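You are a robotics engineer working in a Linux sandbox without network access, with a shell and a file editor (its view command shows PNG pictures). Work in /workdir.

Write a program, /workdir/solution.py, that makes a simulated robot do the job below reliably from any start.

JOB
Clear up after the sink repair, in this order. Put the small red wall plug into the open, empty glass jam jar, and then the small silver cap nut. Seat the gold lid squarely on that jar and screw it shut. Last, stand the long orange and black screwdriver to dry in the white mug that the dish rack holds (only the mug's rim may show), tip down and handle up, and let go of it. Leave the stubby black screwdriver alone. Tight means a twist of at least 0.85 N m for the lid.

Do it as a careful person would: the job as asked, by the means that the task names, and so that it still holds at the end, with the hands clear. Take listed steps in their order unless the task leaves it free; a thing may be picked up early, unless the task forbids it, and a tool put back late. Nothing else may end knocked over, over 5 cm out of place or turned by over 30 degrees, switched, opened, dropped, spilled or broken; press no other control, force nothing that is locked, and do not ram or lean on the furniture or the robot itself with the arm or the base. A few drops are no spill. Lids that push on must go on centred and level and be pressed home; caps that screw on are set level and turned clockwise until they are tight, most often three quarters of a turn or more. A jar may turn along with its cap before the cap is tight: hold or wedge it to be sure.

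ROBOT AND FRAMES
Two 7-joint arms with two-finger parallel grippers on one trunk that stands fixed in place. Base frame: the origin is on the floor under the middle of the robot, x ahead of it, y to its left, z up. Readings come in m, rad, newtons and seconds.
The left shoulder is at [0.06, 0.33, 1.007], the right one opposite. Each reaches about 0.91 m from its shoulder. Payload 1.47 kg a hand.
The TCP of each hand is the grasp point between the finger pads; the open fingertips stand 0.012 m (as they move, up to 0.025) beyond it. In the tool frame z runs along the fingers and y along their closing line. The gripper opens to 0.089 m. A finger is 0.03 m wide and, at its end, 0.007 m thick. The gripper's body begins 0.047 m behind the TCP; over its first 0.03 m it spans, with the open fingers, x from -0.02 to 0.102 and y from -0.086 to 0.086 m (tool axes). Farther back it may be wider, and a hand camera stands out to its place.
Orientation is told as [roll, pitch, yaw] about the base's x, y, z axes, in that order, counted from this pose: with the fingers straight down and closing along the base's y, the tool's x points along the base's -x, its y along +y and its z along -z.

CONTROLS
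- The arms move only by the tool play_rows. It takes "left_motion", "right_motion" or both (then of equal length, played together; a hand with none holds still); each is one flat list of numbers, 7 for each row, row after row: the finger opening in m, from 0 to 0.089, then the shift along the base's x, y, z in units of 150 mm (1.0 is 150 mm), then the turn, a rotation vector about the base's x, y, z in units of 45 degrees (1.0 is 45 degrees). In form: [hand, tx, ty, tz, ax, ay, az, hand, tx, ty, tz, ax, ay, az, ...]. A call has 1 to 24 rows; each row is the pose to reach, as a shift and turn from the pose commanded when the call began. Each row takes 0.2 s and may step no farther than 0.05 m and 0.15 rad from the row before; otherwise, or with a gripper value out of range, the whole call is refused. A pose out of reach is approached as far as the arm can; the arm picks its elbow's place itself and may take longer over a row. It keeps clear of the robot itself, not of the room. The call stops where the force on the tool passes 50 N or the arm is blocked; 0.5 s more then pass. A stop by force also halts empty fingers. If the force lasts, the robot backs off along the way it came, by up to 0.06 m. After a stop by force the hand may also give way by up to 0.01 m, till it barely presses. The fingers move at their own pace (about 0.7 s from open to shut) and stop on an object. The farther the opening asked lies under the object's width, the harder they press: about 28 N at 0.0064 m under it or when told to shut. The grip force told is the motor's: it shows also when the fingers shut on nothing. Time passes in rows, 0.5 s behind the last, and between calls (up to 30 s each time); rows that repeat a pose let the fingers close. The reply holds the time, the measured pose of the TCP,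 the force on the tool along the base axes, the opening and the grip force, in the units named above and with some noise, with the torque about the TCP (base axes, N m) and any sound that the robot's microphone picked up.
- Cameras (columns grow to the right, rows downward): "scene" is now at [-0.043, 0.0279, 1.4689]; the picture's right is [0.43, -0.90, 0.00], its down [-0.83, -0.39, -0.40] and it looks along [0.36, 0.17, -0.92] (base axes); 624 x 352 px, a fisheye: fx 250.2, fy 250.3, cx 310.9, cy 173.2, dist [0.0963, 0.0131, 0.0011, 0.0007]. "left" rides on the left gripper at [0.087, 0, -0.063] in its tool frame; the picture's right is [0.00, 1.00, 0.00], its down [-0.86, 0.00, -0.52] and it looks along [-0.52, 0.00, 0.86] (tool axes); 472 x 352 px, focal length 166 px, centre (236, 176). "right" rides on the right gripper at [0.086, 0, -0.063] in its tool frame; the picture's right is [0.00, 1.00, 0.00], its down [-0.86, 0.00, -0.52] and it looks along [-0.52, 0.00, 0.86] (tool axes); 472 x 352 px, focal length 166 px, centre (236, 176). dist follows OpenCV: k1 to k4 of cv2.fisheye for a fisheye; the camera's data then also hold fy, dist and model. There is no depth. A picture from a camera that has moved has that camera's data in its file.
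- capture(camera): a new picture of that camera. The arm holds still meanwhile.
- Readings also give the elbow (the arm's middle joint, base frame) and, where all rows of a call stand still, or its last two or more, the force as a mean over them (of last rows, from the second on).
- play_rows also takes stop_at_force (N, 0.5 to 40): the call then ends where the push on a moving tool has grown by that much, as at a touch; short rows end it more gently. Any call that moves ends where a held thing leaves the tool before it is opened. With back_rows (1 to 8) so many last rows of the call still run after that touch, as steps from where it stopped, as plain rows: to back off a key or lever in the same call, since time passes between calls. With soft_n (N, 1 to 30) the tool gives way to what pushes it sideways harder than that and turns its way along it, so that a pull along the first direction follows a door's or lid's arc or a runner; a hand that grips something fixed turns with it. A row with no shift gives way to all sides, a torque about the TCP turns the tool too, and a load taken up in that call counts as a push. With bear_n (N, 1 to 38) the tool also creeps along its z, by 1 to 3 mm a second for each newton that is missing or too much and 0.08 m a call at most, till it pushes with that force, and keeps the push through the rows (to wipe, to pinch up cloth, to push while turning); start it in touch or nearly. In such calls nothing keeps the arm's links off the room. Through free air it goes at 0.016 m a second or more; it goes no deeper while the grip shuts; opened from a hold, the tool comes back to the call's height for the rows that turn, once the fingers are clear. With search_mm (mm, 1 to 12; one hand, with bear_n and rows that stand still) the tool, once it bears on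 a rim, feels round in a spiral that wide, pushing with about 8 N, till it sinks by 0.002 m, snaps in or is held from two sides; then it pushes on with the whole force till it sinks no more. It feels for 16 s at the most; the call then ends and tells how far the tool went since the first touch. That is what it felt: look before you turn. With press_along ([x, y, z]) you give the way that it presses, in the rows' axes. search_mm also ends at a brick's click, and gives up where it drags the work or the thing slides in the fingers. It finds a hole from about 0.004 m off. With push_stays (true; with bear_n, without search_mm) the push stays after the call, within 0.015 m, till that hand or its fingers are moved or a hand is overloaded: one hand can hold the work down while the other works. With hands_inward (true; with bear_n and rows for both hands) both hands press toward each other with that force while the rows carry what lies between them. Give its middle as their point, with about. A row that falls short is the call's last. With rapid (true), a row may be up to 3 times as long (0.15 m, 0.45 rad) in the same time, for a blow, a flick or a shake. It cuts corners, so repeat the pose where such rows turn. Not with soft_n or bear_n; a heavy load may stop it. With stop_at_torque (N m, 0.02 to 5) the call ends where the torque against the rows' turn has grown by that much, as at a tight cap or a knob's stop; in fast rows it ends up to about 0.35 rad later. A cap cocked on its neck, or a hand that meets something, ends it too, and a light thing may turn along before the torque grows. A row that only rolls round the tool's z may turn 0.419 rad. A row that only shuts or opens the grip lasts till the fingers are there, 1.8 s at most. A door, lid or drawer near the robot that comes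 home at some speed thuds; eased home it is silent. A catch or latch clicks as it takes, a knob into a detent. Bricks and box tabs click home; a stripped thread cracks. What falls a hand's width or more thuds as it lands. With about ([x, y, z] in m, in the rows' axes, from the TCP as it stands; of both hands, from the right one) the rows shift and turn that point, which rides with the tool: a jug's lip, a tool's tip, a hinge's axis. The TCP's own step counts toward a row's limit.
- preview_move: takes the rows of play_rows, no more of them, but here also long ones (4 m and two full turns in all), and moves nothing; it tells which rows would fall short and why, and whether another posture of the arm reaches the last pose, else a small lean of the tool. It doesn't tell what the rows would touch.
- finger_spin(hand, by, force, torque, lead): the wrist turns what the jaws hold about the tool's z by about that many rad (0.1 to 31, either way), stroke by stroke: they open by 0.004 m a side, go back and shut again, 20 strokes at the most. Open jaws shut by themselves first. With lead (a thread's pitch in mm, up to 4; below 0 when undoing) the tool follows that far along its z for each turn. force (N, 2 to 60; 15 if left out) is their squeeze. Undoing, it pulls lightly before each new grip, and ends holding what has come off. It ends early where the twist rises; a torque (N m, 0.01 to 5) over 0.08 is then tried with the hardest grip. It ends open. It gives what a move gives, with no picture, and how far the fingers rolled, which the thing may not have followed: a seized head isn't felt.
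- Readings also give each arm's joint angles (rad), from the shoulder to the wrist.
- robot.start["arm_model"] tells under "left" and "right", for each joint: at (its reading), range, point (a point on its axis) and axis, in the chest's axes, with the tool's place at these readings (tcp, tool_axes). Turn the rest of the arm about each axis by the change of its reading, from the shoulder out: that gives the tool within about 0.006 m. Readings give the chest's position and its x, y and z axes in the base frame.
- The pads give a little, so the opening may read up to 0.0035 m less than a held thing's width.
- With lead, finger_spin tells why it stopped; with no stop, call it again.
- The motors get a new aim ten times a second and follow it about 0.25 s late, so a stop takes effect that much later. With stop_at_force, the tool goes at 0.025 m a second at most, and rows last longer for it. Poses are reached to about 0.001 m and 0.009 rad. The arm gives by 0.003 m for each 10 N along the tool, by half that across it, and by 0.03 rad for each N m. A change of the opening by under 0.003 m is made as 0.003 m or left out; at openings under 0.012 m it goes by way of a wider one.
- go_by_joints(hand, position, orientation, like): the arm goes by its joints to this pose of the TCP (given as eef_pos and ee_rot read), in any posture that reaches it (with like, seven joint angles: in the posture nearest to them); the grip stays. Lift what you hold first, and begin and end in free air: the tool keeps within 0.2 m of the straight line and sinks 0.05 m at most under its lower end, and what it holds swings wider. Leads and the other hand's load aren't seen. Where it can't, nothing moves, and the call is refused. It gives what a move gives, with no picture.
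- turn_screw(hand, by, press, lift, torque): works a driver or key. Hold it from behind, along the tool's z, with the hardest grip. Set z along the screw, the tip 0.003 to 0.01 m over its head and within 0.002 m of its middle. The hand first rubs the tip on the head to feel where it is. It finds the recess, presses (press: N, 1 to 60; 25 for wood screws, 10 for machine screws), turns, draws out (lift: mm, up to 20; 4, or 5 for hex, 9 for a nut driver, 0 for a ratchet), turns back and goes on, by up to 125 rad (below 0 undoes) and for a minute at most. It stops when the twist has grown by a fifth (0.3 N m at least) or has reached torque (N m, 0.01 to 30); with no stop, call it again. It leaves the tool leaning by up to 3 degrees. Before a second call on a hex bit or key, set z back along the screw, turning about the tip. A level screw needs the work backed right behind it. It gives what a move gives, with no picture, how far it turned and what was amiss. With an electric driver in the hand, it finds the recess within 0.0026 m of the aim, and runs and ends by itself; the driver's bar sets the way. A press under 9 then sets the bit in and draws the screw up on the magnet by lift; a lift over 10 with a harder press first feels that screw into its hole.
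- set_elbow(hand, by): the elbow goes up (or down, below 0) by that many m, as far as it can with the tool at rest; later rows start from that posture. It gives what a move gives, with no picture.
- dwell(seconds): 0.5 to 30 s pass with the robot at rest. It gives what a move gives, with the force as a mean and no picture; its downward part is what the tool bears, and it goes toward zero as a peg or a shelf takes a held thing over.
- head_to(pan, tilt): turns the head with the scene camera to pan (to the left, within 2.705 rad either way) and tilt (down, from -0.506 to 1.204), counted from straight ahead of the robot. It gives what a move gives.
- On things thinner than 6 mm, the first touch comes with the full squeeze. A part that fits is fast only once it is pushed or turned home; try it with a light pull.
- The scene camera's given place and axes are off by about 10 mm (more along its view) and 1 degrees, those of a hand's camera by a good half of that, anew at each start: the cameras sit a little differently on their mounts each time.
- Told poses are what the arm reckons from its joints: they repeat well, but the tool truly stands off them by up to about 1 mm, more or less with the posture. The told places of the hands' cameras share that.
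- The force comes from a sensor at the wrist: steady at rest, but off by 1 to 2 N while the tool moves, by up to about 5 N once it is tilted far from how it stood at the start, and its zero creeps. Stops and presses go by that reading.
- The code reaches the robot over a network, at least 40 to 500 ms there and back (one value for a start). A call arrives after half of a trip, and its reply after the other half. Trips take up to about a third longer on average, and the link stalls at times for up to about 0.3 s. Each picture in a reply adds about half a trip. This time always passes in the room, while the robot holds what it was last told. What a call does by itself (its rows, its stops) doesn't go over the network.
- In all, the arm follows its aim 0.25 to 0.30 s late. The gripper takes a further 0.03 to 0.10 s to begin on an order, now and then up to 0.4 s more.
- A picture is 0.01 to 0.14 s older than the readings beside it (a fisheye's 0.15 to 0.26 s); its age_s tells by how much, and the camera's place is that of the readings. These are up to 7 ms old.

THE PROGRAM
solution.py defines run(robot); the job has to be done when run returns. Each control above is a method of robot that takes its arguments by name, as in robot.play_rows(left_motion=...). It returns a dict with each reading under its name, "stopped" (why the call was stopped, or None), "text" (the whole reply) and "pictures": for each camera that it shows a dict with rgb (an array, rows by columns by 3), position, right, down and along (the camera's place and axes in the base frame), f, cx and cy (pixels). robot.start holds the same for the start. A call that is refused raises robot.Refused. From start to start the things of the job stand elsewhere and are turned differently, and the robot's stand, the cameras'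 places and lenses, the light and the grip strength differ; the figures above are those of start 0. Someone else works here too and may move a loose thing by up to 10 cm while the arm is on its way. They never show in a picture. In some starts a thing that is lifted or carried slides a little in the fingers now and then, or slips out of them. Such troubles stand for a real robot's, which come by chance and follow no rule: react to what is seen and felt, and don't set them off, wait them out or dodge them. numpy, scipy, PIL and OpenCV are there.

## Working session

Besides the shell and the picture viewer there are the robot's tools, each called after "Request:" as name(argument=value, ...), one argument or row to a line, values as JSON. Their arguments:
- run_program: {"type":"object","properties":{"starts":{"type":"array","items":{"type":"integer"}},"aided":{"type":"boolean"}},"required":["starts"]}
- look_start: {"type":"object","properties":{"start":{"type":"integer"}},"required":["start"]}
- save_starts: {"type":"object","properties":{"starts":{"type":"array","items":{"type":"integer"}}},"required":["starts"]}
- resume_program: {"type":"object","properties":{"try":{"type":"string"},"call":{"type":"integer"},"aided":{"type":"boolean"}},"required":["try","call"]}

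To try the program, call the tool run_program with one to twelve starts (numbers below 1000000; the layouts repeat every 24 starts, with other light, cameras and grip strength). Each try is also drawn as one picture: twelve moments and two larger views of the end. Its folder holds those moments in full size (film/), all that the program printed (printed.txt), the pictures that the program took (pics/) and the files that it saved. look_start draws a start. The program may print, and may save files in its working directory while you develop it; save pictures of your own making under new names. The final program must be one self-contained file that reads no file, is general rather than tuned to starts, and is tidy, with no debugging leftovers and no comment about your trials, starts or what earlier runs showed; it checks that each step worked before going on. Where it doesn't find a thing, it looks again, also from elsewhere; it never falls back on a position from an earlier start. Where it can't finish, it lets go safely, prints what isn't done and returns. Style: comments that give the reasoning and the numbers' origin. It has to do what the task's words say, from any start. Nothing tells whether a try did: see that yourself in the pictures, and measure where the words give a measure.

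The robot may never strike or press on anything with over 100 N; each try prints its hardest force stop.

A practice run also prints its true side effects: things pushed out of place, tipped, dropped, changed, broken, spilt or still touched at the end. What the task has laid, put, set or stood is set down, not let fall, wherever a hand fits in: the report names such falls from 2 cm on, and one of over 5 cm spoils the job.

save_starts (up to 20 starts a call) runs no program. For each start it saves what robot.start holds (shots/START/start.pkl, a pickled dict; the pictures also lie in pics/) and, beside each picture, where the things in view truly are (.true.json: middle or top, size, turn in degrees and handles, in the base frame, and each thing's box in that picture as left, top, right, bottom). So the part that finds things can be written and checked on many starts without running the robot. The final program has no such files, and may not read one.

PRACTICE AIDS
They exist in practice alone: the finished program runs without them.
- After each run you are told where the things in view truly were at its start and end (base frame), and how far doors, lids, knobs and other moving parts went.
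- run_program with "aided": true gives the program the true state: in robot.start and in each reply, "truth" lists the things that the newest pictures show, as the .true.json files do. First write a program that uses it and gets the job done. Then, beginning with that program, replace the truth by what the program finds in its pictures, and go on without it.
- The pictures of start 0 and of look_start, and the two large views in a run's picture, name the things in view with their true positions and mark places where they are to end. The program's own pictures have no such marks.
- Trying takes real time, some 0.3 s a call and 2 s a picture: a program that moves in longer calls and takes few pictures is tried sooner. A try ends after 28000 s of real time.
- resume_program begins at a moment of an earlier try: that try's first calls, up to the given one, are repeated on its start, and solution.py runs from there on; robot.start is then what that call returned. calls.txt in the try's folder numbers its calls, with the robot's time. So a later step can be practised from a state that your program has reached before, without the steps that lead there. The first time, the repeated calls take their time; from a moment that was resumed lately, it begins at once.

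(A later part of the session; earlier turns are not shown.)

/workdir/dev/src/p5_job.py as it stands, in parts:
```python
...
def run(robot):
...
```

```bash
cd /workdir; sed -n 1,400p solution.py
```

```text
"""Clear up after the sink repair.

The wall plug and then the cap nut go into the jam jar, the lid is screwed on while
the other hand holds the jar, and the long screwdriver is stood in the rack's mug.

Everything is found with the two hand cameras, which are first calibrated on the
counter's wood grain. Each grasp and each move is chosen against a rough solid model
of the robot, the furniture and the things seen. Choices are ranked by costs, on a scale
where 1 is a clear drawback. Units are m, rad and N; places are in the base frame unless
they are called local (tool frame).
"""
import itertools
from collections import namedtuple
from functools import partial

import cv2
import numpy as np
from scipy.optimize import least_squares
from scipy.spatial.transform import Rotation

X, Y, UP = np.eye(3)
FINGERS_DOWN = np.diag([-1.0, 1.0, -1.0])   # tool axes at roll = pitch = yaw = 0
WIDE_OPEN = 0.089
COUNTER_GUESS = 0.93    # a usual counter height; the calibration starts from it


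class Trouble(Exception):
    """A step did not work out; the message says what was seen or felt."""


# ---------------------------------------------------------------- geometry

def turn(axis, angle):
    return Rotation.from_rotvec(np.multiply(axis, angle)).as_matrix()


def unit(vectors):
    return vectors / np.linalg.norm(vectors, axis=-1, keepdims=True)


def heading(angle):
    return np.array([np.cos(angle), np.sin(angle), 0.0])


def bearing(vector):
    return np.arctan2(vector[1], vector[0])


def either_way(step, count):
    return [0] + [sign * k * step for k in range(1, count + 1) for sign in (1, -1)]


def apart(a, b):
    """Level distance between two places."""
    return np.hypot(a[0] - b[0], a[1] - b[1])


def downward(yaw, pitch=0.0, roll=0.0):
    """Tool axes with the camera looking toward yaw; pitch swings the fingers that way."""
    return turn(UP, yaw) @ turn(Y, -pitch) @ turn(X, roll) @ FINGERS_DOWN


def level(yaw, dip=0.0):
    """Tool axes with the fingers toward yaw, dip under the level, and the camera on top."""
    return downward(yaw + np.pi, dip - np.pi / 2)


class Pose:
    """A place p and axes R (as columns)."""

    def __init__(self, p, R):
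        self.p, self.R = np.array(p, float), np.array(R, float)

    def moved(self, shift):
        return Pose(self.p + shift, self.R)

    def backed(self, length):
        return self.moved(-length * self.R[:, 2])

    def turned(self, rotation, about=None):
        about = self.p if about is None else about
        return Pose(about + rotation @ (self.p - about), rotation @ self.R)

    def to_base(self, local):
        return self.p + np.asarray(local) @ self.R.T

    def to_local(self, points):
        return (np.asarray(points) - self.p) @ self.R

    def step_to(self, other):
        """The shift and the rotation vector that lead to another pose."""
        return other.p - self.p, Rotation.from_matrix(other.R @ self.R.T).as_rotvec()

    def is_near(self, other, length, angle):
        shift, twist = self.step_to(other)
        return np.linalg.norm(shift) < length and np.linalg.norm(twist) < angle


class Solid(namedtuple("Solid", "x y bottom top radius half_x half_y yaw", defaults=(0, 0, 0))):
    """An upright prism on a rounded rectangle: a box, a cylinder or a lying rod."""

    @classmethod
    def box(cls, x0, x1, y0, y1, bottom, top):
        return cls((x0 + x1) / 2, (y0 + y1) / 2, bottom, top, 0, (x1 - x0) / 2, (y1 - y0) / 2)

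    def distance(self, points):
        local = np.abs((points - [self.x, self.y, 0]) @ turn(UP, self.yaw))
        side = np.hypot(np.maximum(local[..., 0] - self.half_x, 0),
                        np.maximum(local[..., 1] - self.half_y, 0)) - self.radius
        height = np.maximum(self.bottom - points[..., 2], points[..., 2] - self.top)
        return np.hypot(np.maximum(side, 0), np.maximum(height, 0))


# ---------------------------------------------------------------- the robot's shape

def finger_reach(opening):
    """How far the fingertips stand beyond the TCP.

    Each finger rides on a 55 mm link: 12 mm when open, 25 mm when nearly shut.
    """
    return np.sqrt(0.055 ** 2 - (opening / 2 - 0.009) ** 2) - 0.030


def hand_balls(opening):
    """Balls (local x, y, z, radius) that cover the gripper; the pads' 12 come first."""
    tip, face = finger_reach(opening), opening / 2
    sides = (-1, 1)
    balls = [(x, s * (face + 0.004), tip - back, 0.004)
             for s in sides for x in (-0.011, 0.011) for back in (0.004, 0.016, 0.028)]
    # A finger thickens toward its joint, 26 mm outside the pad and 61 mm behind the tip.
    # The knuckle bulges to the stated 86 mm when open and swings in as the fingers shut.
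    knuckle = 0.045 + 0.35 * opening
    for s, x in itertools.product(sides, (-0.006, 0.006)):
        balls += [(x, s * (face + 0.008), tip - 0.040, 0.009),
                  (x, s * (face + 0.016), tip - 0.051, 0.009),
                  (x, s * (face + 0.026), tip - 0.061, 0.010),
                  (x, s * knuckle, tip - 0.076, 0.011),
                  (x, s * (knuckle - 0.018), -0.075, 0.014)]
    balls += [(0, y, -0.067, 0.021) for y in (-0.03, -0.01, 0.01, 0.03)]
    balls += [(0, y, z, 0.036) for y in (-0.018, 0.018) for z in (-0.098, -0.125)]
    # The camera: a 30 mm box on a stalk.
    balls += [(0.087 + x, y, -0.062 + z, 0.013)
              for x, y, z in itertools.product((-0.006, 0.006), repeat=3)]
    balls += [(0.045, 0, -0.1, 0.012), (0.065, 0, -0.082, 0.012)]
    return np.array(balls)


PADS = 12


class Arm:
    """Kinematics of one arm, for many postures at once, from the robot's own model."""

    def __init__(self, model, chest):
        self.at = np.array(model["at"])
        self.low, self.high = np.array(model["range"]).T
        self.points = chest.to_base(model["point"])
        self.axes = np.array(model["axis"]) @ chest.R.T
        self.axes /= np.linalg.norm(self.axes, axis=1)[:, None]
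        tool_axes = Rotation.from_matrix(chest.R @ np.array(model["tool_axes"]).T).as_matrix()
        self.tool = Pose(chest.to_base(model["tcp"]), tool_axes)
        shoulder, _, _, elbow, wrist, _, flange = self.points
        forearm = self.axes[4] * (self.axes[4] @ (wrist - elbow))
        # (link, centre, radius): upper arm, elbow, forearm, the wrist's housing, the flange.
        balls = [(2, shoulder + f * (elbow - shoulder), 0.07) for f in (0, 0.33, 0.66, 1)]
        balls += [(3, wrist - f * forearm, 0.05) for f in (0.9, 0.7, 0.5)]
        balls += [(4, wrist - f * forearm + s * self.axes[5], 0.045)
                  for f in (0.3, 0.15, 0) for s in (-0.04, 0.04)]
        balls += [(5, flange - back * self.tool.R[:, 2], 0.043) for back in (0, 0.04, 0.08, 0.11)]
        self.ball_links, self.ball_centres, self.ball_radii = map(np.array, zip(*balls))

    def links(self, q):
        """Rotation and shift of each link since the model's readings."""
        joints = Rotation.from_rotvec(((q - self.at)[..., None] * self.axes).reshape(-1, 3))
        joints = joints.as_matrix().reshape(len(q), 7, 3, 3)
        R, t, rotations, shifts = np.eye(3), 0.0, [], []
        for i, point in enumerate(self.points):
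            after = R @ joints[:, i]
            R, t = after, t + R @ point - after @ point
            rotations.append(R)
            shifts.append(t)
        return np.stack(rotations, 1), np.stack(shifts, 1)

    def forward(self, q):
        """TCP places, tool axes and Jacobians (a turn counts as its sweep at 0.3 m)."""
        R, t = self.links(q)
        tcp = R[:, 6] @ self.tool.p + t[:, 6]
        axes = np.einsum("nkij,kj->nki", R, self.axes)
        levers = tcp[:, None] - np.einsum("nkij,kj->nki", R, self.points) - t
        jacobian = np.concatenate([np.cross(axes, levers), 0.3 * axes], 2).transpose(0, 2, 1)
        return tcp, R[:, 6] @ self.tool.R, jacobian

    def pose_at(self, q):
        tcp, axes, _ = self.forward(q[None])
        return Pose(tcp[0], axes[0])

    def solve(self, goals, seeds, steps=12, easing=0):
        """Damped least squares from each seed to its goal: the postures, and which got there.

        In the first `easing` steps the spare joint is used to get away from the joints' ends.
        """
        places, axes = np.array([g.p for g in goals]), np.array([g.R for g in goals])
        q = np.array(seeds, float)
        for k in range(easing + steps):
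            tcp, R, J = self.forward(q)
            miss = np.c_[places - tcp,
                         0.3 * Rotation.from_matrix(axes @ R.transpose(0, 2, 1)).as_rotvec()]
            ease = (np.clip(q, self.low + 0.55, self.high - 0.55) - q)[..., None] * (k < easing)
            Jt = J.transpose(0, 2, 1)
            damped = J @ Jt + 2e-4 * np.eye(6)
            step = ease + Jt @ np.linalg.solve(damped, miss[..., None] - J @ ease)
            q += step[..., 0] * 0.4 / np.maximum(np.abs(step).max(1), 0.4)
            if k < easing:
                q[:, ::2] = (q[:, ::2] + np.pi) % (2 * np.pi) - np.pi
        return q, np.linalg.norm(miss, axis=1) < 5e-4

    def seeds(self, goal):
        """Elbow-up postures facing the goal, with the three rolling joints spread out."""
        swing = bearing(goal.p - self.points[0]) * self.axes[0, 2]     # at 0 it faces ahead
        return [(swing - q3, 0, q3, 1.7, q5, 1.2, q7) for q3, q5, q7 in
                itertools.product((-0.9, 0, 0.9), (-2.2, 0, 2.2), (-2, 0, 2))]

    def strain(self, q):
        """0 for an easy posture, growing near a joint's end or a stretched arm; inf past them."""
        room = np.minimum(q - self.low, self.high - q).min(1)
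        agility = np.linalg.svd(self.forward(q)[2], compute_uv=False)[:, -1]
        strain = (3 * np.maximum(0.4 - room, 0) + 20 * np.maximum(0.09 - agility, 0)
                  + 0.25 * np.abs(q[:, 2]) + 0.15 * np.abs(q[:, 4])
                  + 2 * np.maximum(0.45 - np.abs(q[:, 5]), 0))   # a straight wrist is ambiguous
        # The elbow stays up and in front, and bent: at 0.5 rad the arm is about straight.
        usual = ((np.abs(q[:, 0] - 0.6) < 2.1) & (q[:, 1] > -1.3) & (np.abs(q[:, 2]) < 2)
                 & (q[:, 3] > 0.5))
        return np.where((room > 0.1) & usual, strain, np.inf)

    def balls(self, q, carried):
        """Centres and radii of the hand's balls (local, as given) and the arm's."""
        R, t = self.links(q)
        links = np.r_[np.full(len(carried), 6), self.ball_links]
        centres = np.r_[self.tool.to_base(carried[:, :3]), self.ball_centres]
        return (np.einsum("nkij,kj->nki", R[:, links], centres) + t[:, links],
                np.r_[carried[:, 3], self.ball_radii])


# ---------------------------------------------------------------- moving a hand

Plan = namedtuple("Plan", "cost poses way option")   # way: the postures up to the first pose
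Load = namedtuple("Load", "name pose width grasp")      # a held thing, with its local pose


class Hand:
    """One arm with its gripper. `room` has the robot, the latest reply and the solids."""

    def __init__(self, room, name):
        self.room, self.name, self.other = room, name, None
        start = room.robot.start
        self.arm = Arm(start["arm_model"][name],
                       Pose(start["chest position"], np.transpose(start["chest axes"])))
        self.shoulder = self.arm.points[0]
        self.side = np.sign(self.shoulder[1])
        self.asked = self.width
        self.mount = np.zeros(6)    # the camera's mounting error
        self.load = None
        self.way_out = []           # poses that lead from a tight place back to free air

    def reading(self, key):
        return np.array(self.room.reply[f"{self.name}_{key}"], float)

    @property
    def pose(self):
        R = Rotation.from_euler("xyz", self.reading("ee_rot")).as_matrix() @ FINGERS_DOWN
        return Pose(self.reading("eef_pos"), R)

    @property
    def posture(self):
        return self.reading("joint angles")

    @property
    def width(self):
        return float(np.clip(self.reading("grip_width"), 0, WIDE_OPEN))

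    def shape(self, opening=None, loaded=True):
        """The local balls of the gripper and of what it holds."""
        balls = [hand_balls(self.width if opening is None else opening)]
        for first, last, radius, _ in SHAPES[self.load.name] if self.load and loaded else []:
            centres = self.load.pose.to_base(strip(first, last, 0)[::3])
            balls.append(np.c_[centres, np.full(len(centres), radius)])
        return np.concatenate(balls)

    def carrying(self, pose):
        """The hand's pose that gives its load this pose."""
        R = pose.R @ self.load.pose.R.T
        return Pose(pose.p - R @ self.load.pose.p, R)

    def clearance(self, q, shape, ignore=(), touching=False):
        """The least gap, in each posture, to the room's solids and to the other arm.

        With `touching` the pads are meant to come down to the counter.
        """
        centres, radii = self.arm.balls(q, shape)
        gaps = self.room.gaps(centres, ignore) - radii
        over = self.room.counter().distance(centres) - radii
        if touching:
            over[:, :PADS] = np.inf
        others, other_radii = self.other.arm.balls(self.other.posture[None], self.other.shape())
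        between = np.linalg.norm(centres[:, :, None] - others[0], axis=3) - other_radii
        # go_by_joints wants some 45 mm between the links of the two arms.
        links = len(self.arm.ball_radii)
        between[:, -links:, -links:] -= 0.04
        return np.minimum(np.minimum(gaps, over), between.min(2) - radii).min(1)

    def postures_for(self, options, shape, least, ignore, touching, stay):
        """Each posture from which an option can be carried out, as (cost, posture, option)."""
        tries = [(option, seed) for option in options
                 for seed in [self.posture] + ([] if stay else self.arm.seeds(option[1][0]))]
        q, good = self.arm.solve([option[1][0] for option, _ in tries],
                                 [seed for _, seed in tries], easing=0 if stay else 35)
        good &= np.isfinite(self.arm.strain(q))
        kept, q = [option for (option, _), ok in zip(tries, good) if ok], q[good]
        if not kept:
            return []
        onward, strain, gap = q, np.zeros(len(q)), np.full(len(q), np.inf)
        for k in range(len(kept[0][1])):
            onward, good = self.arm.solve([option[1][k] for option in kept], onward)
            strain = np.maximum(strain, np.where(good, self.arm.strain(onward), np.inf))
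            gap = np.minimum(gap, self.clearance(onward, shape, ignore, touching))
        # A gap of 25 mm is ample for the pictures' errors and the roughness of the model.
        costs = (np.array([option[0] for option in kept]) + strain
                 + np.where(gap > least, 50 * np.maximum(0.025 - gap, 0), np.inf)
                 + np.abs(q - self.posture) @ ([0.06] * 6 + [0.03]))
        return [found for found in zip(costs, q, kept) if np.isfinite(found[0])]

    def plan(self, options, opening=None, least=0.012, ignore=(), touching=False, stay=False):
        """The best of the options (cost, poses, ...), or None.

        The arm goes to an option's first pose by its joints and through the others in
        straight lines. Tight gaps, strained joints and a long way add to the cost. With
        `touching` the pads and the load are meant to meet something. With `stay` the arm
        keeps its present posture.
        """
        shape, found, room = self.shape(opening, loaded=not touching), [], self.room
        # The hand's own gap needs no posture, so it weeds out options cheaply.
        options = [(cost + room.shake * room.dice.random(), poses, *rest)
                   for cost, poses, *rest in options if least < min(
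                       (room.gaps(pose.to_base(shape[:, :3]), ignore) - shape[:, 3]).min()
                       for pose in poses)]
        options.sort(key=lambda option: option[0])
        for first in range(0, len(options), 12):
            if found and found[0][0] <= options[first][0]:
                break
            found += self.postures_for(options[first:first + 12], shape, least, ignore,
                                       touching, stay)
            found.sort(key=lambda each: each[0])
        for _ in range(4):      # where no way leads to the best posture, try unlike ones
            if not found:
                break
            cost, posture, option = found[0]
            way = [posture] if stay else self.route(posture)
            if way:
                return Plan(cost, option[1], way, option)
            found = [each for each in found if np.abs(each[1] - posture).max() > 0.5]
        return None

    def way_is_clear(self, q0, q1, least, bounds):
        """Whether the joints can go straight from q0 to q1, as go_by_joints takes them."""
        q = np.linspace(q0, q1, int(np.abs(q1 - q0).max() / 0.04) + 3)
        tcp = self.arm.forward(q)[0]
        # go_by_joints refuses a way that strays 0.2 m from the line or sinks by 0.05 m.
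        strays = np.linalg.norm(tcp - np.linspace(tcp[0], tcp[-1], len(q)), axis=1).max()
        sinks = min(tcp[0, 2], tcp[-1, 2]) - tcp[:, 2].min()
        if strays > 0.16 or sinks > 0.035 or np.any(tcp != np.clip(tcp, *bounds)):
            return False
        gap = self.clearance(q, self.shape())
        # The ends may be tighter than the way between them.
        travelled = np.abs(q - q0).max(1)
        allowed = np.minimum(gap[0] + 0.02 * travelled, gap[-1] + 0.02 * travelled[::-1])
        return bool(np.all(gap >= np.minimum(least, allowed - 0.003)))

    def join(self, here, goal, least, bounds):
        """Grow a tree of clear ways from each end, through random postures, till they meet."""
        clear = partial(self.way_is_clear, least=least, bounds=bounds)
        if clear(here, goal):
            return [goal]
        dice, spreads = self.room.dice, np.linspace(0.08, 0.7, 600)[:, None]
        q = here + dice.random((600, 1)) * (goal - here) + dice.normal(0, spreads, (600, 7))
        tcp = self.arm.forward(q)[0]
        q = q[np.all(tcp == np.clip(tcp, *bounds), 1) & np.isfinite(self.arm.strain(q))]
        trees = [[here]], [[goal]]
        for stop in q[self.clearance(q, self.shape()) > least + 0.01]:
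            ways = []
            for tree in trees:
                nearest = sorted(tree[1:], key=lambda way: np.linalg.norm(way[-1] - stop))[:2]
                ways.append(next((way + [stop] for way in tree[:1] + nearest
                                  if clear(way[-1], stop)), None))
                tree += filter(None, ways[-1:])
            if all(ways):
                way = ways[0] + ways[1][-2::-1]
                for k in range(len(way) - 2, 0, -1):    # leave out the stops not needed
                    if clear(way[k - 1], way[k + 1]):
                        del way[k]
                return way[1:]
```

```bash
cd /workdir; cat > dev/crop.py <<'EOF'
import json,sys,glob,numpy as np,cv2
def crops(run,pt,lo,hi,size=0.07,n=8):
    out=[]
    for f in sorted(glob.glob(f'{run}/pics/*.png')):
        k=int(f.split('/')[-1][:3])
        if 'scene' in f or not lo<=k<=hi: continue
        c=json.load(open(f[:-4]+'.json')); d=np.array(pt)-c['position']; z=d@c['along']
        if z<0.03: continue
        u=c['cx']+c['f']*(d@c['right'])/z; v=c['cy']+c['f']*(d@c['down'])/z
        if not(0<u<472 and 0<v<352): continue
        r=int(max(c['f']*size/z,20)); im=cv2.getRectSubPix(cv2.imread(f),(2*r,2*r),(float(u),float(v)))
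        im=cv2.resize(im,(300,300),interpolation=cv2.INTER_CUBIC); cv2.putText(im,run[-3:]+' '+f.split('/')[-1][:-4],(4,14),0,0.5,(0,255,255),1); out.append(im)
    return out[-n:]
def sheet(rows,name):
    w=max(map(len,rows)); cv2.imwrite(name,np.vstack([np.hstack(r+[np.zeros((300,300,3),np.uint8)]*(w-len(r))) for r in rows]))
if __name__=='__main__':
    sheet([crops('runs/030_start100',(.566,-.175,.99),170,300,n=5),
       crops('runs/030_start103',(.563,-.195,.96),100,300,n=5),
       crops('runs/030_start104',(.539,-.28,.96),100,300,n=5)],'/tmp/jars.png')
    m={100:(.835,.15),101:(.785,.15),102:(.735,.10),103:(.835,.15),104:(.835,.10),105:(.785,.15),106:(.785,.15),107:(.785,.15),108:(.735,.15),109:(.785,.15),110:(.785,.15),111:(.835,.15)}
    ims=[crops(f'runs/030_start{s}',(*p,1.07),150,400,0.1,1)[0] for s,p in m.items()]
    sheet([ims[:4],ims[4:8],ims[8:]],'/tmp/mugs.png')
EOF
python3 dev/crop.py
```

```text
(no output)
```

View /tmp/jars.png

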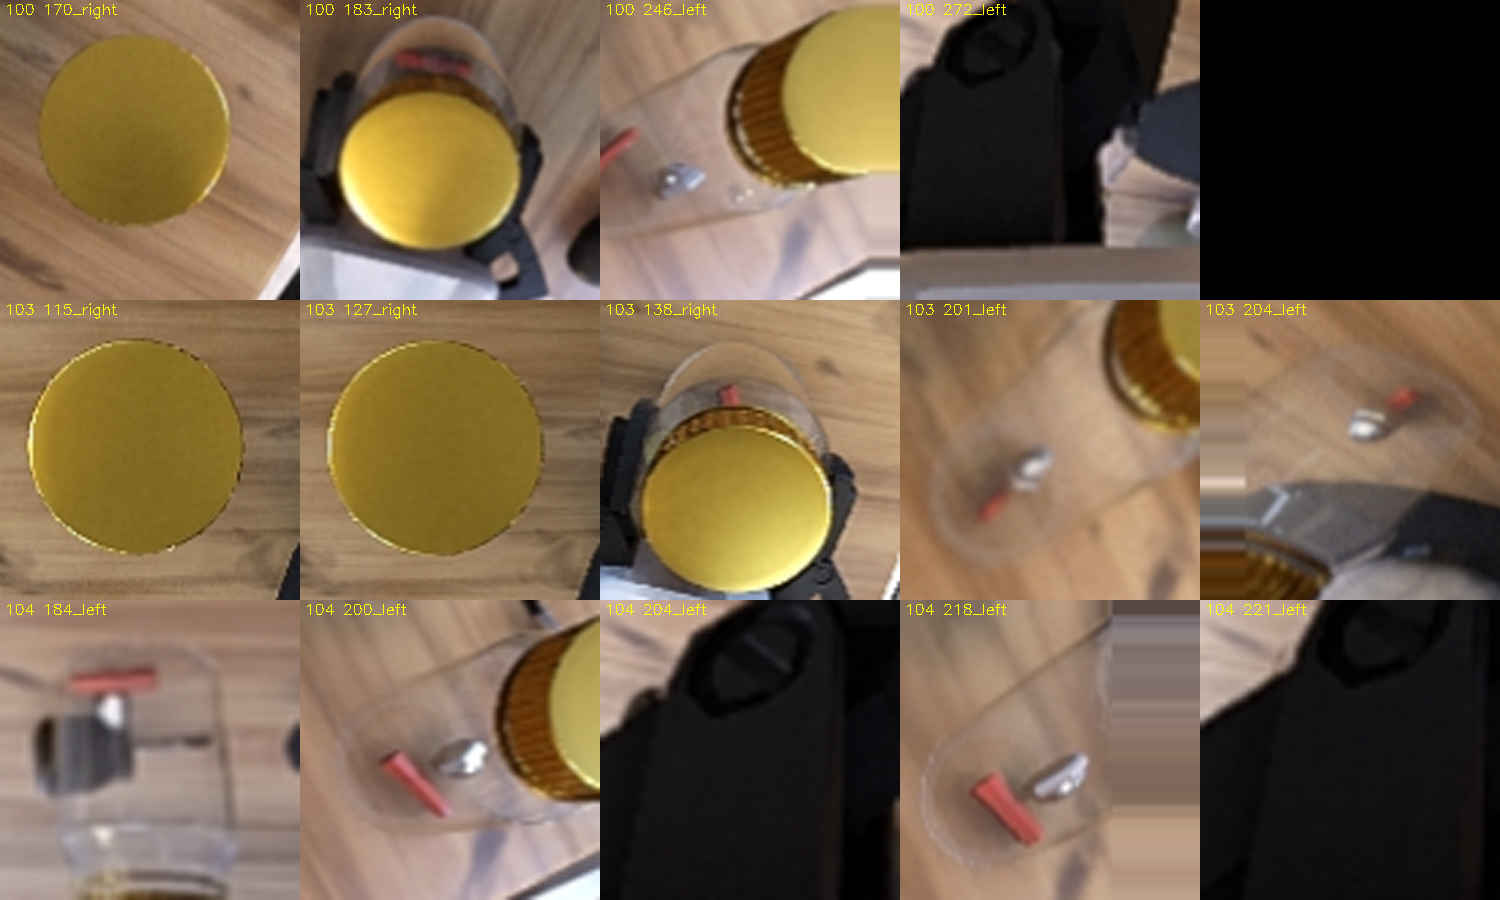

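View /tmp/mugs.png

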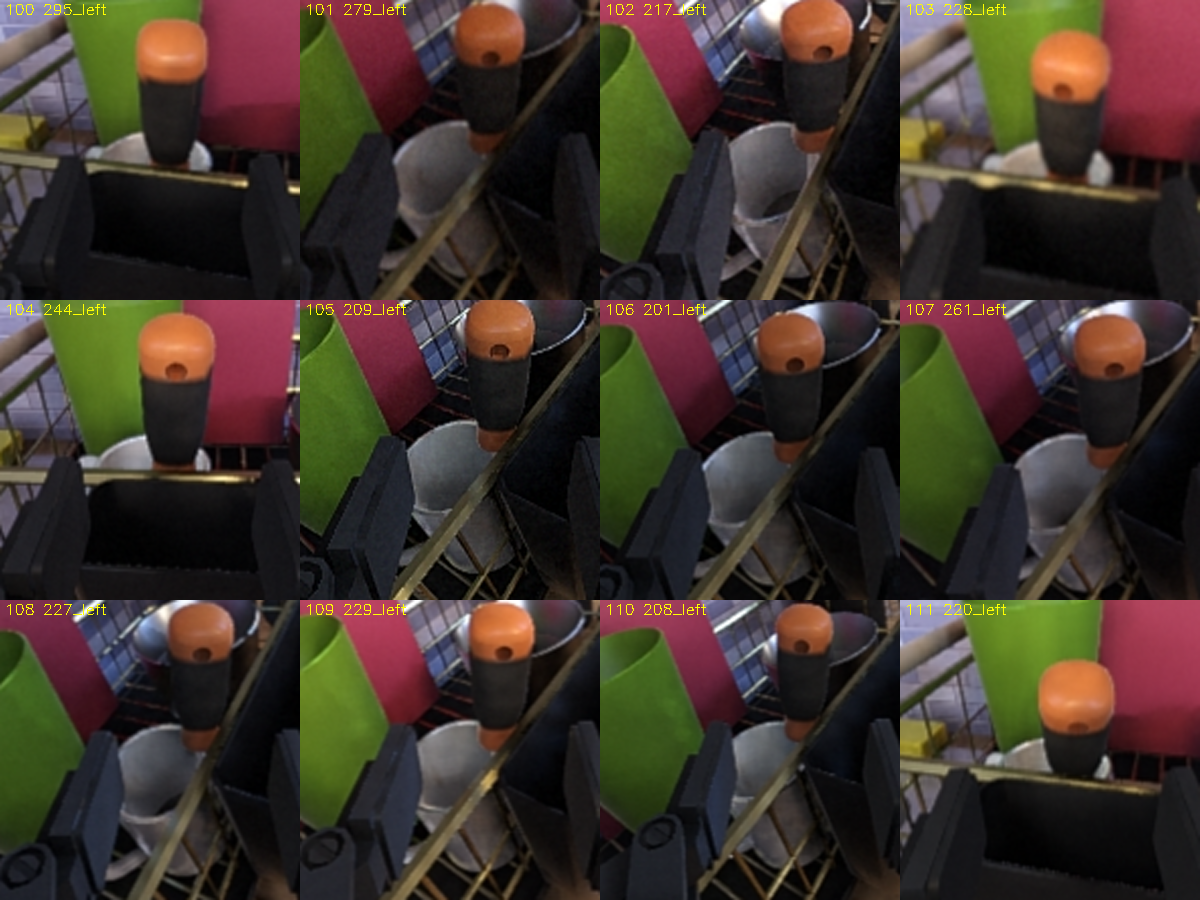

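```bash
cd /workdir; sed -n 1020,1380p solution.py
```

```text
            hand.follow(hand.plan([(0, [pose])]))
            sight = STENCILS["mug"].find(
                hand.look(), grid(0.6, 1.0, -0.25, 0.5, self.top + MUG_HEIGHT, 0.002))
            if sight.score > STENCILS["mug"].least:
                if any(apart(sight.p, earlier.p) < 0.012 for earlier in sights):
                    self.mug = sight.p
                    return
                sights.append(sight)
        raise Trouble("the mug was not found")

    def survey(self):
        views = self.calibrate(self.left)
        self.find_mug()
        views += self.calibrate(self.right)
        for name in SHAPES:
            # Trust the place that most pictures agree on, and the best picture of it.
            sights = [sight for sight in (self.spot(name, view) for view in views) if sight]
            if sights:
                self.things[name] = max(sights, key=lambda sight: sight.score + sum(
                    other.score for other in sights if apart(other.p, sight.p) < 0.012))
        self.surveyed = True

    def look_down(self, place, height):
        """A picture from straight over a place, as (hand, view), or None if out of reach."""
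        # A hand with a load does the looking itself rather than wait beyond the counter.
        for hand in ([hand for hand in self.hands if hand.load]
                     or sorted(self.hands, key=lambda hand: apart(hand.pose.p, place))):
            # At a pitch of -0.5 the camera looks straight down.
            view = apart(hand.shoulder, place) < REACH_DOWN and hand.look_from([
                (pitch + 0.5, [camera_at([*place[:2], self.top + height], downward(yaw, pitch))])
                for yaw in ALL_ROUND[::3] for pitch in (-0.5, -0.25, 0)])
            if view:
                return hand, view
        return None

    def where(self, name):
        """The thing's sight. If none is known, search the counter from its last place outward."""
        if name in self.things:
            return self.things[name]
        x, y, _ = self.mug
        last = self.dropped.get(name, ([(x - 0.25, y - 0.25)] + self.doubted[name])[-1])
        spots = [(min(last[0], x - 0.17), last[1])] + [
            (x + dx, y + dy) for dx in (-0.21, -0.33) for dy in (0, -0.16, -0.32, -0.48, -0.64)]
        # From 0.32 m the nut is 9 pixels wide, and the pictures overlap by more than half.
        for place in sorted(spots, key=lambda place: apart(place, last)):
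            looked = self.look_down(place, 0.32)
            if looked and self.notice(looked[1], name):
                self.dropped.pop(name, None)
                return self.things[name]
        self.doubted[name] = []
        self.stencils[name] = CROWDED.get(name, self.stencils[name])
        raise Trouble(f"the {name} was not found")

    def doubt(self, name):
        """Forget a place at which the thing has turned out not to be."""
        self.doubted[name].append(self.things.pop(name).p)

    def lose(self, name, place):
        """Note that a thing left the fingers here; where it came to rest is yet to be seen."""
        self.loose.add(name)
        self.dropped[name] = place

    def fell_near(self, name, place):
        """Whether a thing left the fingers so near a place that it may be there now."""
        return name in self.dropped and apart(self.dropped[name], place) < 0.08

    def account_for(self, name):
        """Note that a thing is off the counter: in a hand, or where the job wants it."""
        self.loose.discard(name)
        self.things.pop(name, None)
        self.dropped.pop(name, None)

# ---------------------------------------------------------------- taking and laying

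def ways(yaws, pitches, rolls=(0,), asides=(0,), best_pitch=0.0):
    """All mixes as (cost, yaw, pitch, roll, aside), with the yaw counted from the thing's.

    Leaning, and gripping `aside` from the middle along the fingers' width, keep the hand clear
    of what stands close by. A roll lifts one finger, so it costs more than a pitch.
    """
    return [(2 * abs(pitch - best_pitch) + 3 * abs(roll) + 60 * (abs(aside) - abs(asides[0])),
             yaw, pitch, roll, aside)
            for yaw, pitch, roll, aside in itertools.product(yaws, pitches, rolls, asides)]


# The opening to come with, the usual width, the widths that show a sound grip (the pads
# give up to 3.5 mm), how far over the counter the fingertips close, and the ways.
Grasp = namedtuple("Grasp", "opening closed narrowest widest gap ways")
ALONG, ACROSS = (0, np.pi), (np.pi / 2, -np.pi / 2)
GRASPS = {
    "plug": Grasp(0.020, 0.009, 0.005, 0.012, 0.0012,
                  ways(ALONG, either_way(0.15, 3), either_way(0.1, 2))),
    "nut": Grasp(0.036, 0.018, 0.012, 0.022, 0.0012, ways(ALL_ROUND[::3], either_way(0.15, 2))),
    "lid": Grasp(0.086, 0.065, 0.061, 0.068, 0.0015, ways(ALL_ROUND[::3], either_way(0.2, 2))),
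    # The camera is at the handle's end, which puts it on top once the driver is upright.
    "driver": Grasp(0.058, 0.034, 0.026, 0.038, 0.002,
                    ways([0], (0.17, 0.05, 0.3), either_way(0.2, 2), best_pitch=0.17)),
}

# Grasps that are only good for moving a thing out of a tight place.
MAKESHIFTS = {
    "plug": [GRASPS["plug"]._replace(opening=0.016, ways=ways(
                 ALONG, either_way(0.1, 7), either_way(0.1, 3), either_way(0.012, 2))),
             Grasp(0.050, 0.040, 0.034, 0.043, 0.0012,      # end to end
                   ways(ACROSS, either_way(0.1, 7), [0], either_way(0.005, 2)))],
    "nut": [GRASPS["nut"]._replace(opening=0.028, ways=ways(
        ALL_ROUND[::2], either_way(0.12, 6), either_way(0.1, 1), either_way(0.009, 1)))],
    "lid": [],
    "driver": [GRASPS["driver"]._replace(ways=ways(ALONG, either_way(0.2, 3), either_way(0.2, 2))),
               Grasp(0.018, 0.006, 0.002, 0.009, 0.002,     # by the shaft
                     ways([0], either_way(0.2, 3), either_way(0.2, 3), (0.08, 0.105, 0.13)))],
}
STANDOFF = 0.085        # from here the camera shows the thing large and clear of the fingers


def lowest(axes, opening):
    """How far under the TCP the lowest corner of the fingertips (30 by 7 mm) is."""
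    half = opening / 2 + 0.007
    return abs(axes[2, 0]) * 0.015 + abs(axes[2, 1]) * half - axes[2, 2] * finger_reach(opening)


def approach(room, hand, name, options, opening=None, least=0.005):
    """Go to where a move toward a thing begins; `options` makes the moves from its sight.

    The thing may have been moved, so a plan is only returned once a new picture from its
    first pose bears it out. None if this hand has no room or reach.
    """
    how = dict(opening=opening, least=least, ignore=[name], touching=True)
    blind = []      # poses from which it did not show; a glare hides it only from one side
    for _ in range(6):
        sight = room.where(name)
        room.park(hand.other)
        plan = hand.plan([(cost + 2 * any(poses[0].is_near(old, 0.1, 0.9) for old in blind), poses)
                          for cost, poses in options(sight)], **how)
        if plan is None:
            return None
        hand.follow(plan)
        if opening:
            hand.grip(opening)
        if not room.notice(hand.look(), name):
            room.doubt(name)
            blind.append(hand.pose)
            continue
        plan = hand.plan([option for option in options(room.things[name])
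                          if hand.pose.is_near(option[1][0], 0.02, 0.14)], stay=True, **how)
        if plan:
            return plan
    raise Trouble(f"the {name} was never where it had been seen")


def take(room, hand, name, grasp):
    """Pick a thing off the counter. False if no way of the grasp suits this hand."""
    def options(sight):
        for cost, yaw, pitch, roll, aside in grasp.ways:
            axes = downward(sight.yaw + yaw, pitch, roll)
            z = room.top + max(grasp.gap + lowest(axes, grasp.closed),
                               0.0003 + lowest(axes, grasp.opening))
            # The line of the fingers runs through the thing's middle.
            pose = Pose(sight.p + axes[:, 2] * (z - sight.p[2]) / axes[2, 2], axes)
            pose = pose.moved(aside * heading(sight.yaw + yaw))
            # A lean lifts the pads' edge, which must still come down to the thing's middle.
            bite = finger_reach(grasp.closed) - pose.to_local(sight.p)[2]
            if bite > -0.001:
                yield cost + 300 * max(0.002 - bite, 0), [pose.backed(STANDOFF), pose]

    # The close look is good to 3 mm. A makeshift is allowed to brush what stands beside it.
    plan = approach(room, hand, name, options, grasp.opening,
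                    0.003 if grasp is GRASPS[name] else 0.001)
    if plan is None:
        return False
    above, goal = plan.poses
    hand.move(above)
    hand.way_out = [above]
    # The counter's touch gives the height more finely than the pictures do. A finger that
    # lands on a thing instead touches at least 8 mm early, less the give before the stop.
    slack = goal.p[2] - room.top - lowest(goal.R, grasp.opening)
    late = hand.feel(goal.moved(-slack * UP))
    if late is None or late < -0.0055:
        raise Trouble(f"the fingers did not come down to the counter round the {name}")
    top = hand.pose.p[2] - lowest(goal.R, grasp.opening)
    if goal.R[2, 2] < -0.98:    # the fingertips' model is exact only for an upright hand
        room.top = top
    hand.move(Pose([*goal.p[:2], hand.pose.p[2] + slack], goal.R))
    width = hand.grip(0)
    if not grasp.narrowest < width < grasp.widest:
        hand.grip(grasp.opening)
        room.doubt(name)
        raise Trouble(f"the fingers closed to {width * 1000:.0f} mm, which is not the {name}")
    sight = room.things[name]
    # The fingers centre it along their closing line.
    middle = hand.pose.to_local([*sight.p[:2], top + STENCILS[name].height]) * [1, 0, 1]
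    hand.load = Load(name, Pose(middle, hand.pose.R.T @ turn(UP, sight.yaw)), width, grasp)
    room.account_for(name)
    hand.withdraw()
    return True


def let_go(hand, by):
    """Open a little first, so that the thing settles between the fingers."""
    width, hand.load = hand.load.width, None
    hand.grip(width + 0.005)
    if by > 0.005:
        hand.grip(width + by)


def lay_down(room, hand):
    """Lay the held thing on a free part of the counter that both hands reach well."""
    name, (x, y, _) = hand.load.name, room.mug
    grasp, options = hand.load.grasp, []
    for dx, dy, yaw in itertools.product((-0.32, -0.27, -0.22), np.arange(-0.4, 0.07, 0.04),
                                         ALL_ROUND[::3]):
        thing = Pose([x + dx, y + dy, room.top + STENCILS[name].height], turn(UP, yaw))
        outline = np.concatenate([thing.to_base(strip(a, b, 0)) for a, b, _, _ in SHAPES[name]])
        free = min(room.gaps(outline).min(), outline[:, 0].min() - x - FRONT_EDGE,
                   y + SINK_EDGE - outline[:, 1].max()) - SHAPES[name][0][2]
        # The driver is for the left hand, which takes it best with the tip away.
        cost = (3 * abs(thing.p[1] - 0.1) + 0.5 * (1 - np.cos(yaw)) if name == "driver"
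                else 3 * abs(thing.p[1]))
        if free > 0.015:
            pose = hand.carrying(thing)
            options.append((cost + 20 * max(0.06 - free, 0), [pose.moved(0.06 * UP), pose], thing))
    room.park(hand.other)
    plan = hand.plan(options, grasp.opening, 0.005, touching=True)
    hand.follow(plan)
    hand.way_out = [plan.poses[0]]
    # A thing that has slid in the fingers touches down early, by less than a pad's length.
    if hand.feel(plan.poses[1], before=0.02, beyond=0.012) is None:
        raise Trouble(f"the {name} did not touch down on the counter")
    let_go(hand, grasp.opening - grasp.closed)
    thing = plan.option[2]
    room.things[name] = Sight(thing.p, bearing(thing.R[:, 0]), 1.0)
    room.loose.add(name)
    room.doubted[name] = []
    hand.way_out = [hand.pose.backed(STANDOFF)]
    hand.withdraw()


def get(room, name, hands):
    """Get a thing into its proper grasp, in the first of these hands that can; returns the hand.

    A thing that lies too tightly, too far off or the wrong way round is first laid down afresh.
    """
    for _ in range(2):
        for hand in room.hands:
            if hand.load and hand in hands and hand.load.grasp is GRASPS[name]:
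                return hand
            if hand.load:
                lay_down(room, hand)
        for hand in hands:
            if take(room, hand, name, GRASPS[name]):
                return hand
        if not any(take(room, hand, name, grasp)
                   for grasp in MAKESHIFTS[name] for hand in room.hands):
            room.doubt(name)    # what no hand can get at may only look like the thing
            break
    raise Trouble(f"there is no room to take the {name}")


def fetch(room, name, options):
    """Bring a thing over the jar. Returns the hand, and its plan from among the options.

    If no one hand reaches both places, the thing is handed on by way of the counter.
    """
    for _ in range(3):
        places = [room.where(each).p for each in ("jar", name) if each in room.loose]
        hand = get(room, name, sorted(
            room.hands, key=lambda hand: max(apart(hand.shoulder, place) for place in places)))
        plan = approach(room, hand, "jar", partial(options, hand))
        if plan:
            return hand, plan
        lay_down(room, hand)
    raise Trouble(f"neither hand can bring the {name} to the jar")


# ---------------------------------------------------------------- into the jar

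def in_jar(room, name):
    """Whether the thing shows on the jar's floor, all of which is seen through the mouth."""
    for height in (0.24, 0.21, 0.27):
        looked = room.look_down(room.where("jar").p, height)
        if looked and not room.notice(looked[1], "jar"):
            room.doubt("jar")
        elif looked and IN_JAR[name].near(looked[1], room.top, room.things["jar"].p, 0.028):
            room.account_for(name)
            return True
    return False


def jar_round_fingers(room, hand):
    """Whether the near third of the jar's collar shows in front of the fingers."""
    view, jar = hand.look(np.inf), STENCILS["jar"]
    facing = bearing(view.pose.p - room.things["jar"].p) - np.pi / 3
    arc = Stencil(jar.height, [facing], jar.least, jar.cues[0])
    return arc.near(view, room.top, room.things["jar"].p, 0.008) is not None


def put_in_jar(room, name):
    def options(hand, jar):
        # The fingers thicken toward the hand. They touch the 54 mm mouth with the TCP 80 mm
        # over the counter at an opening of 12 mm, and 86 mm over it at 20 mm. This leaves
        # room to open by 5 mm, and 4 mm of height for being off centre.
        height = 0.071 + 0.78 * (hand.width + 0.005) + 0.004
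        for cost, yaw, pitch, *_ in ways(ALL_ROUND[::3], either_way(0.1, 2)):
            mouth = Pose([*jar.p[:2], room.top + JAR_HEIGHT], downward(yaw, pitch))
            low = mouth.backed(height - JAR_HEIGHT + 0.02 * abs(pitch))
            yield cost, [low.backed(0.1), low.backed(0.06), low]

    if room.fell_near(name, room.where("jar").p) and in_jar(room, name):
        return
    hand, plan = fetch(room, name, options)
    look, above, low = plan.poses
    hand.move(above)
    hand.way_out = [look]
    if hand.line(low, 0.004, stop_at_force=2.5):
        # Within 15 mm of the end the thing is well inside, and only the fingers rub.
        if np.linalg.norm(hand.pose.p - low.p) > 0.015:
            raise Trouble(f"the {name} or the fingers met the jar's rim")
        hand.move(hand.pose.backed(0.004))
    if not jar_round_fingers(room, hand):
        raise Trouble("the jar is not round the fingers")
    load = hand.load
    let_go(hand, 0.005)
    if hand.grip(0) > 0.6 * load.width:
        hand.load = load
        raise Trouble(f"the {name} did not leave the fingers")
    room.lose(name, low.p)
    hand.withdraw()
    if not in_jar(room, name):
        raise Trouble(f"the {name} does not show in the jar")


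# ---------------------------------------------------------------- the lid

LID_TOP = LID_SEAT + LID_HEIGHT
LID_HOVER = 0.028       # over its seat; that clears the rim even if the lid has slid in the pads


def jar_hangs_on(hand, lid_only):
    """Lift the lid and weigh it. On its seat it catches and, after 6 mm, takes up the 2 N jar."""
    hand.move(hand.pose.moved(0.012 * UP), step=0.004, hold=3)
    return hand.reading("force")[2] < lid_only - 1.0


def lower_lid(hand, seated):
    """Bring the held lid down on its seat, by light touches: a push would tilt it in the pads."""
    hand.move(seated.moved(LID_HOVER * UP))
    hand.move(seated.moved(LID_HOVER * UP), hold=3)
    hand.way_out = [seated.moved(0.06 * UP)]
    lid_only, ahead = hand.reading("force")[2], bearing(seated.R[:, 0])
    # The lid has about 1 mm of play round the neck, and the aim may be off by twice that.
    rings = [radius * heading(ahead + (k + shift) * np.pi / 3)
             for radius, shift in ((0.0011, 0), (0.002, 0.5)) for k in (0, 3, 1, 4, 2, 5)]
    for off in [0 * X] + rings:
        aim = seated.moved(off)
        hand.move(Pose([*aim.p[:2], hand.pose.p[2]], aim.R))
        late = hand.feel(aim, before=0.04, beyond=0.005)
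        if late is None:
            raise Trouble("the lid came down on nothing")
        # On the rim it touches 10 mm early, but so does a seated lid that slid in the fingers.
        if late > -0.003:
            return
```

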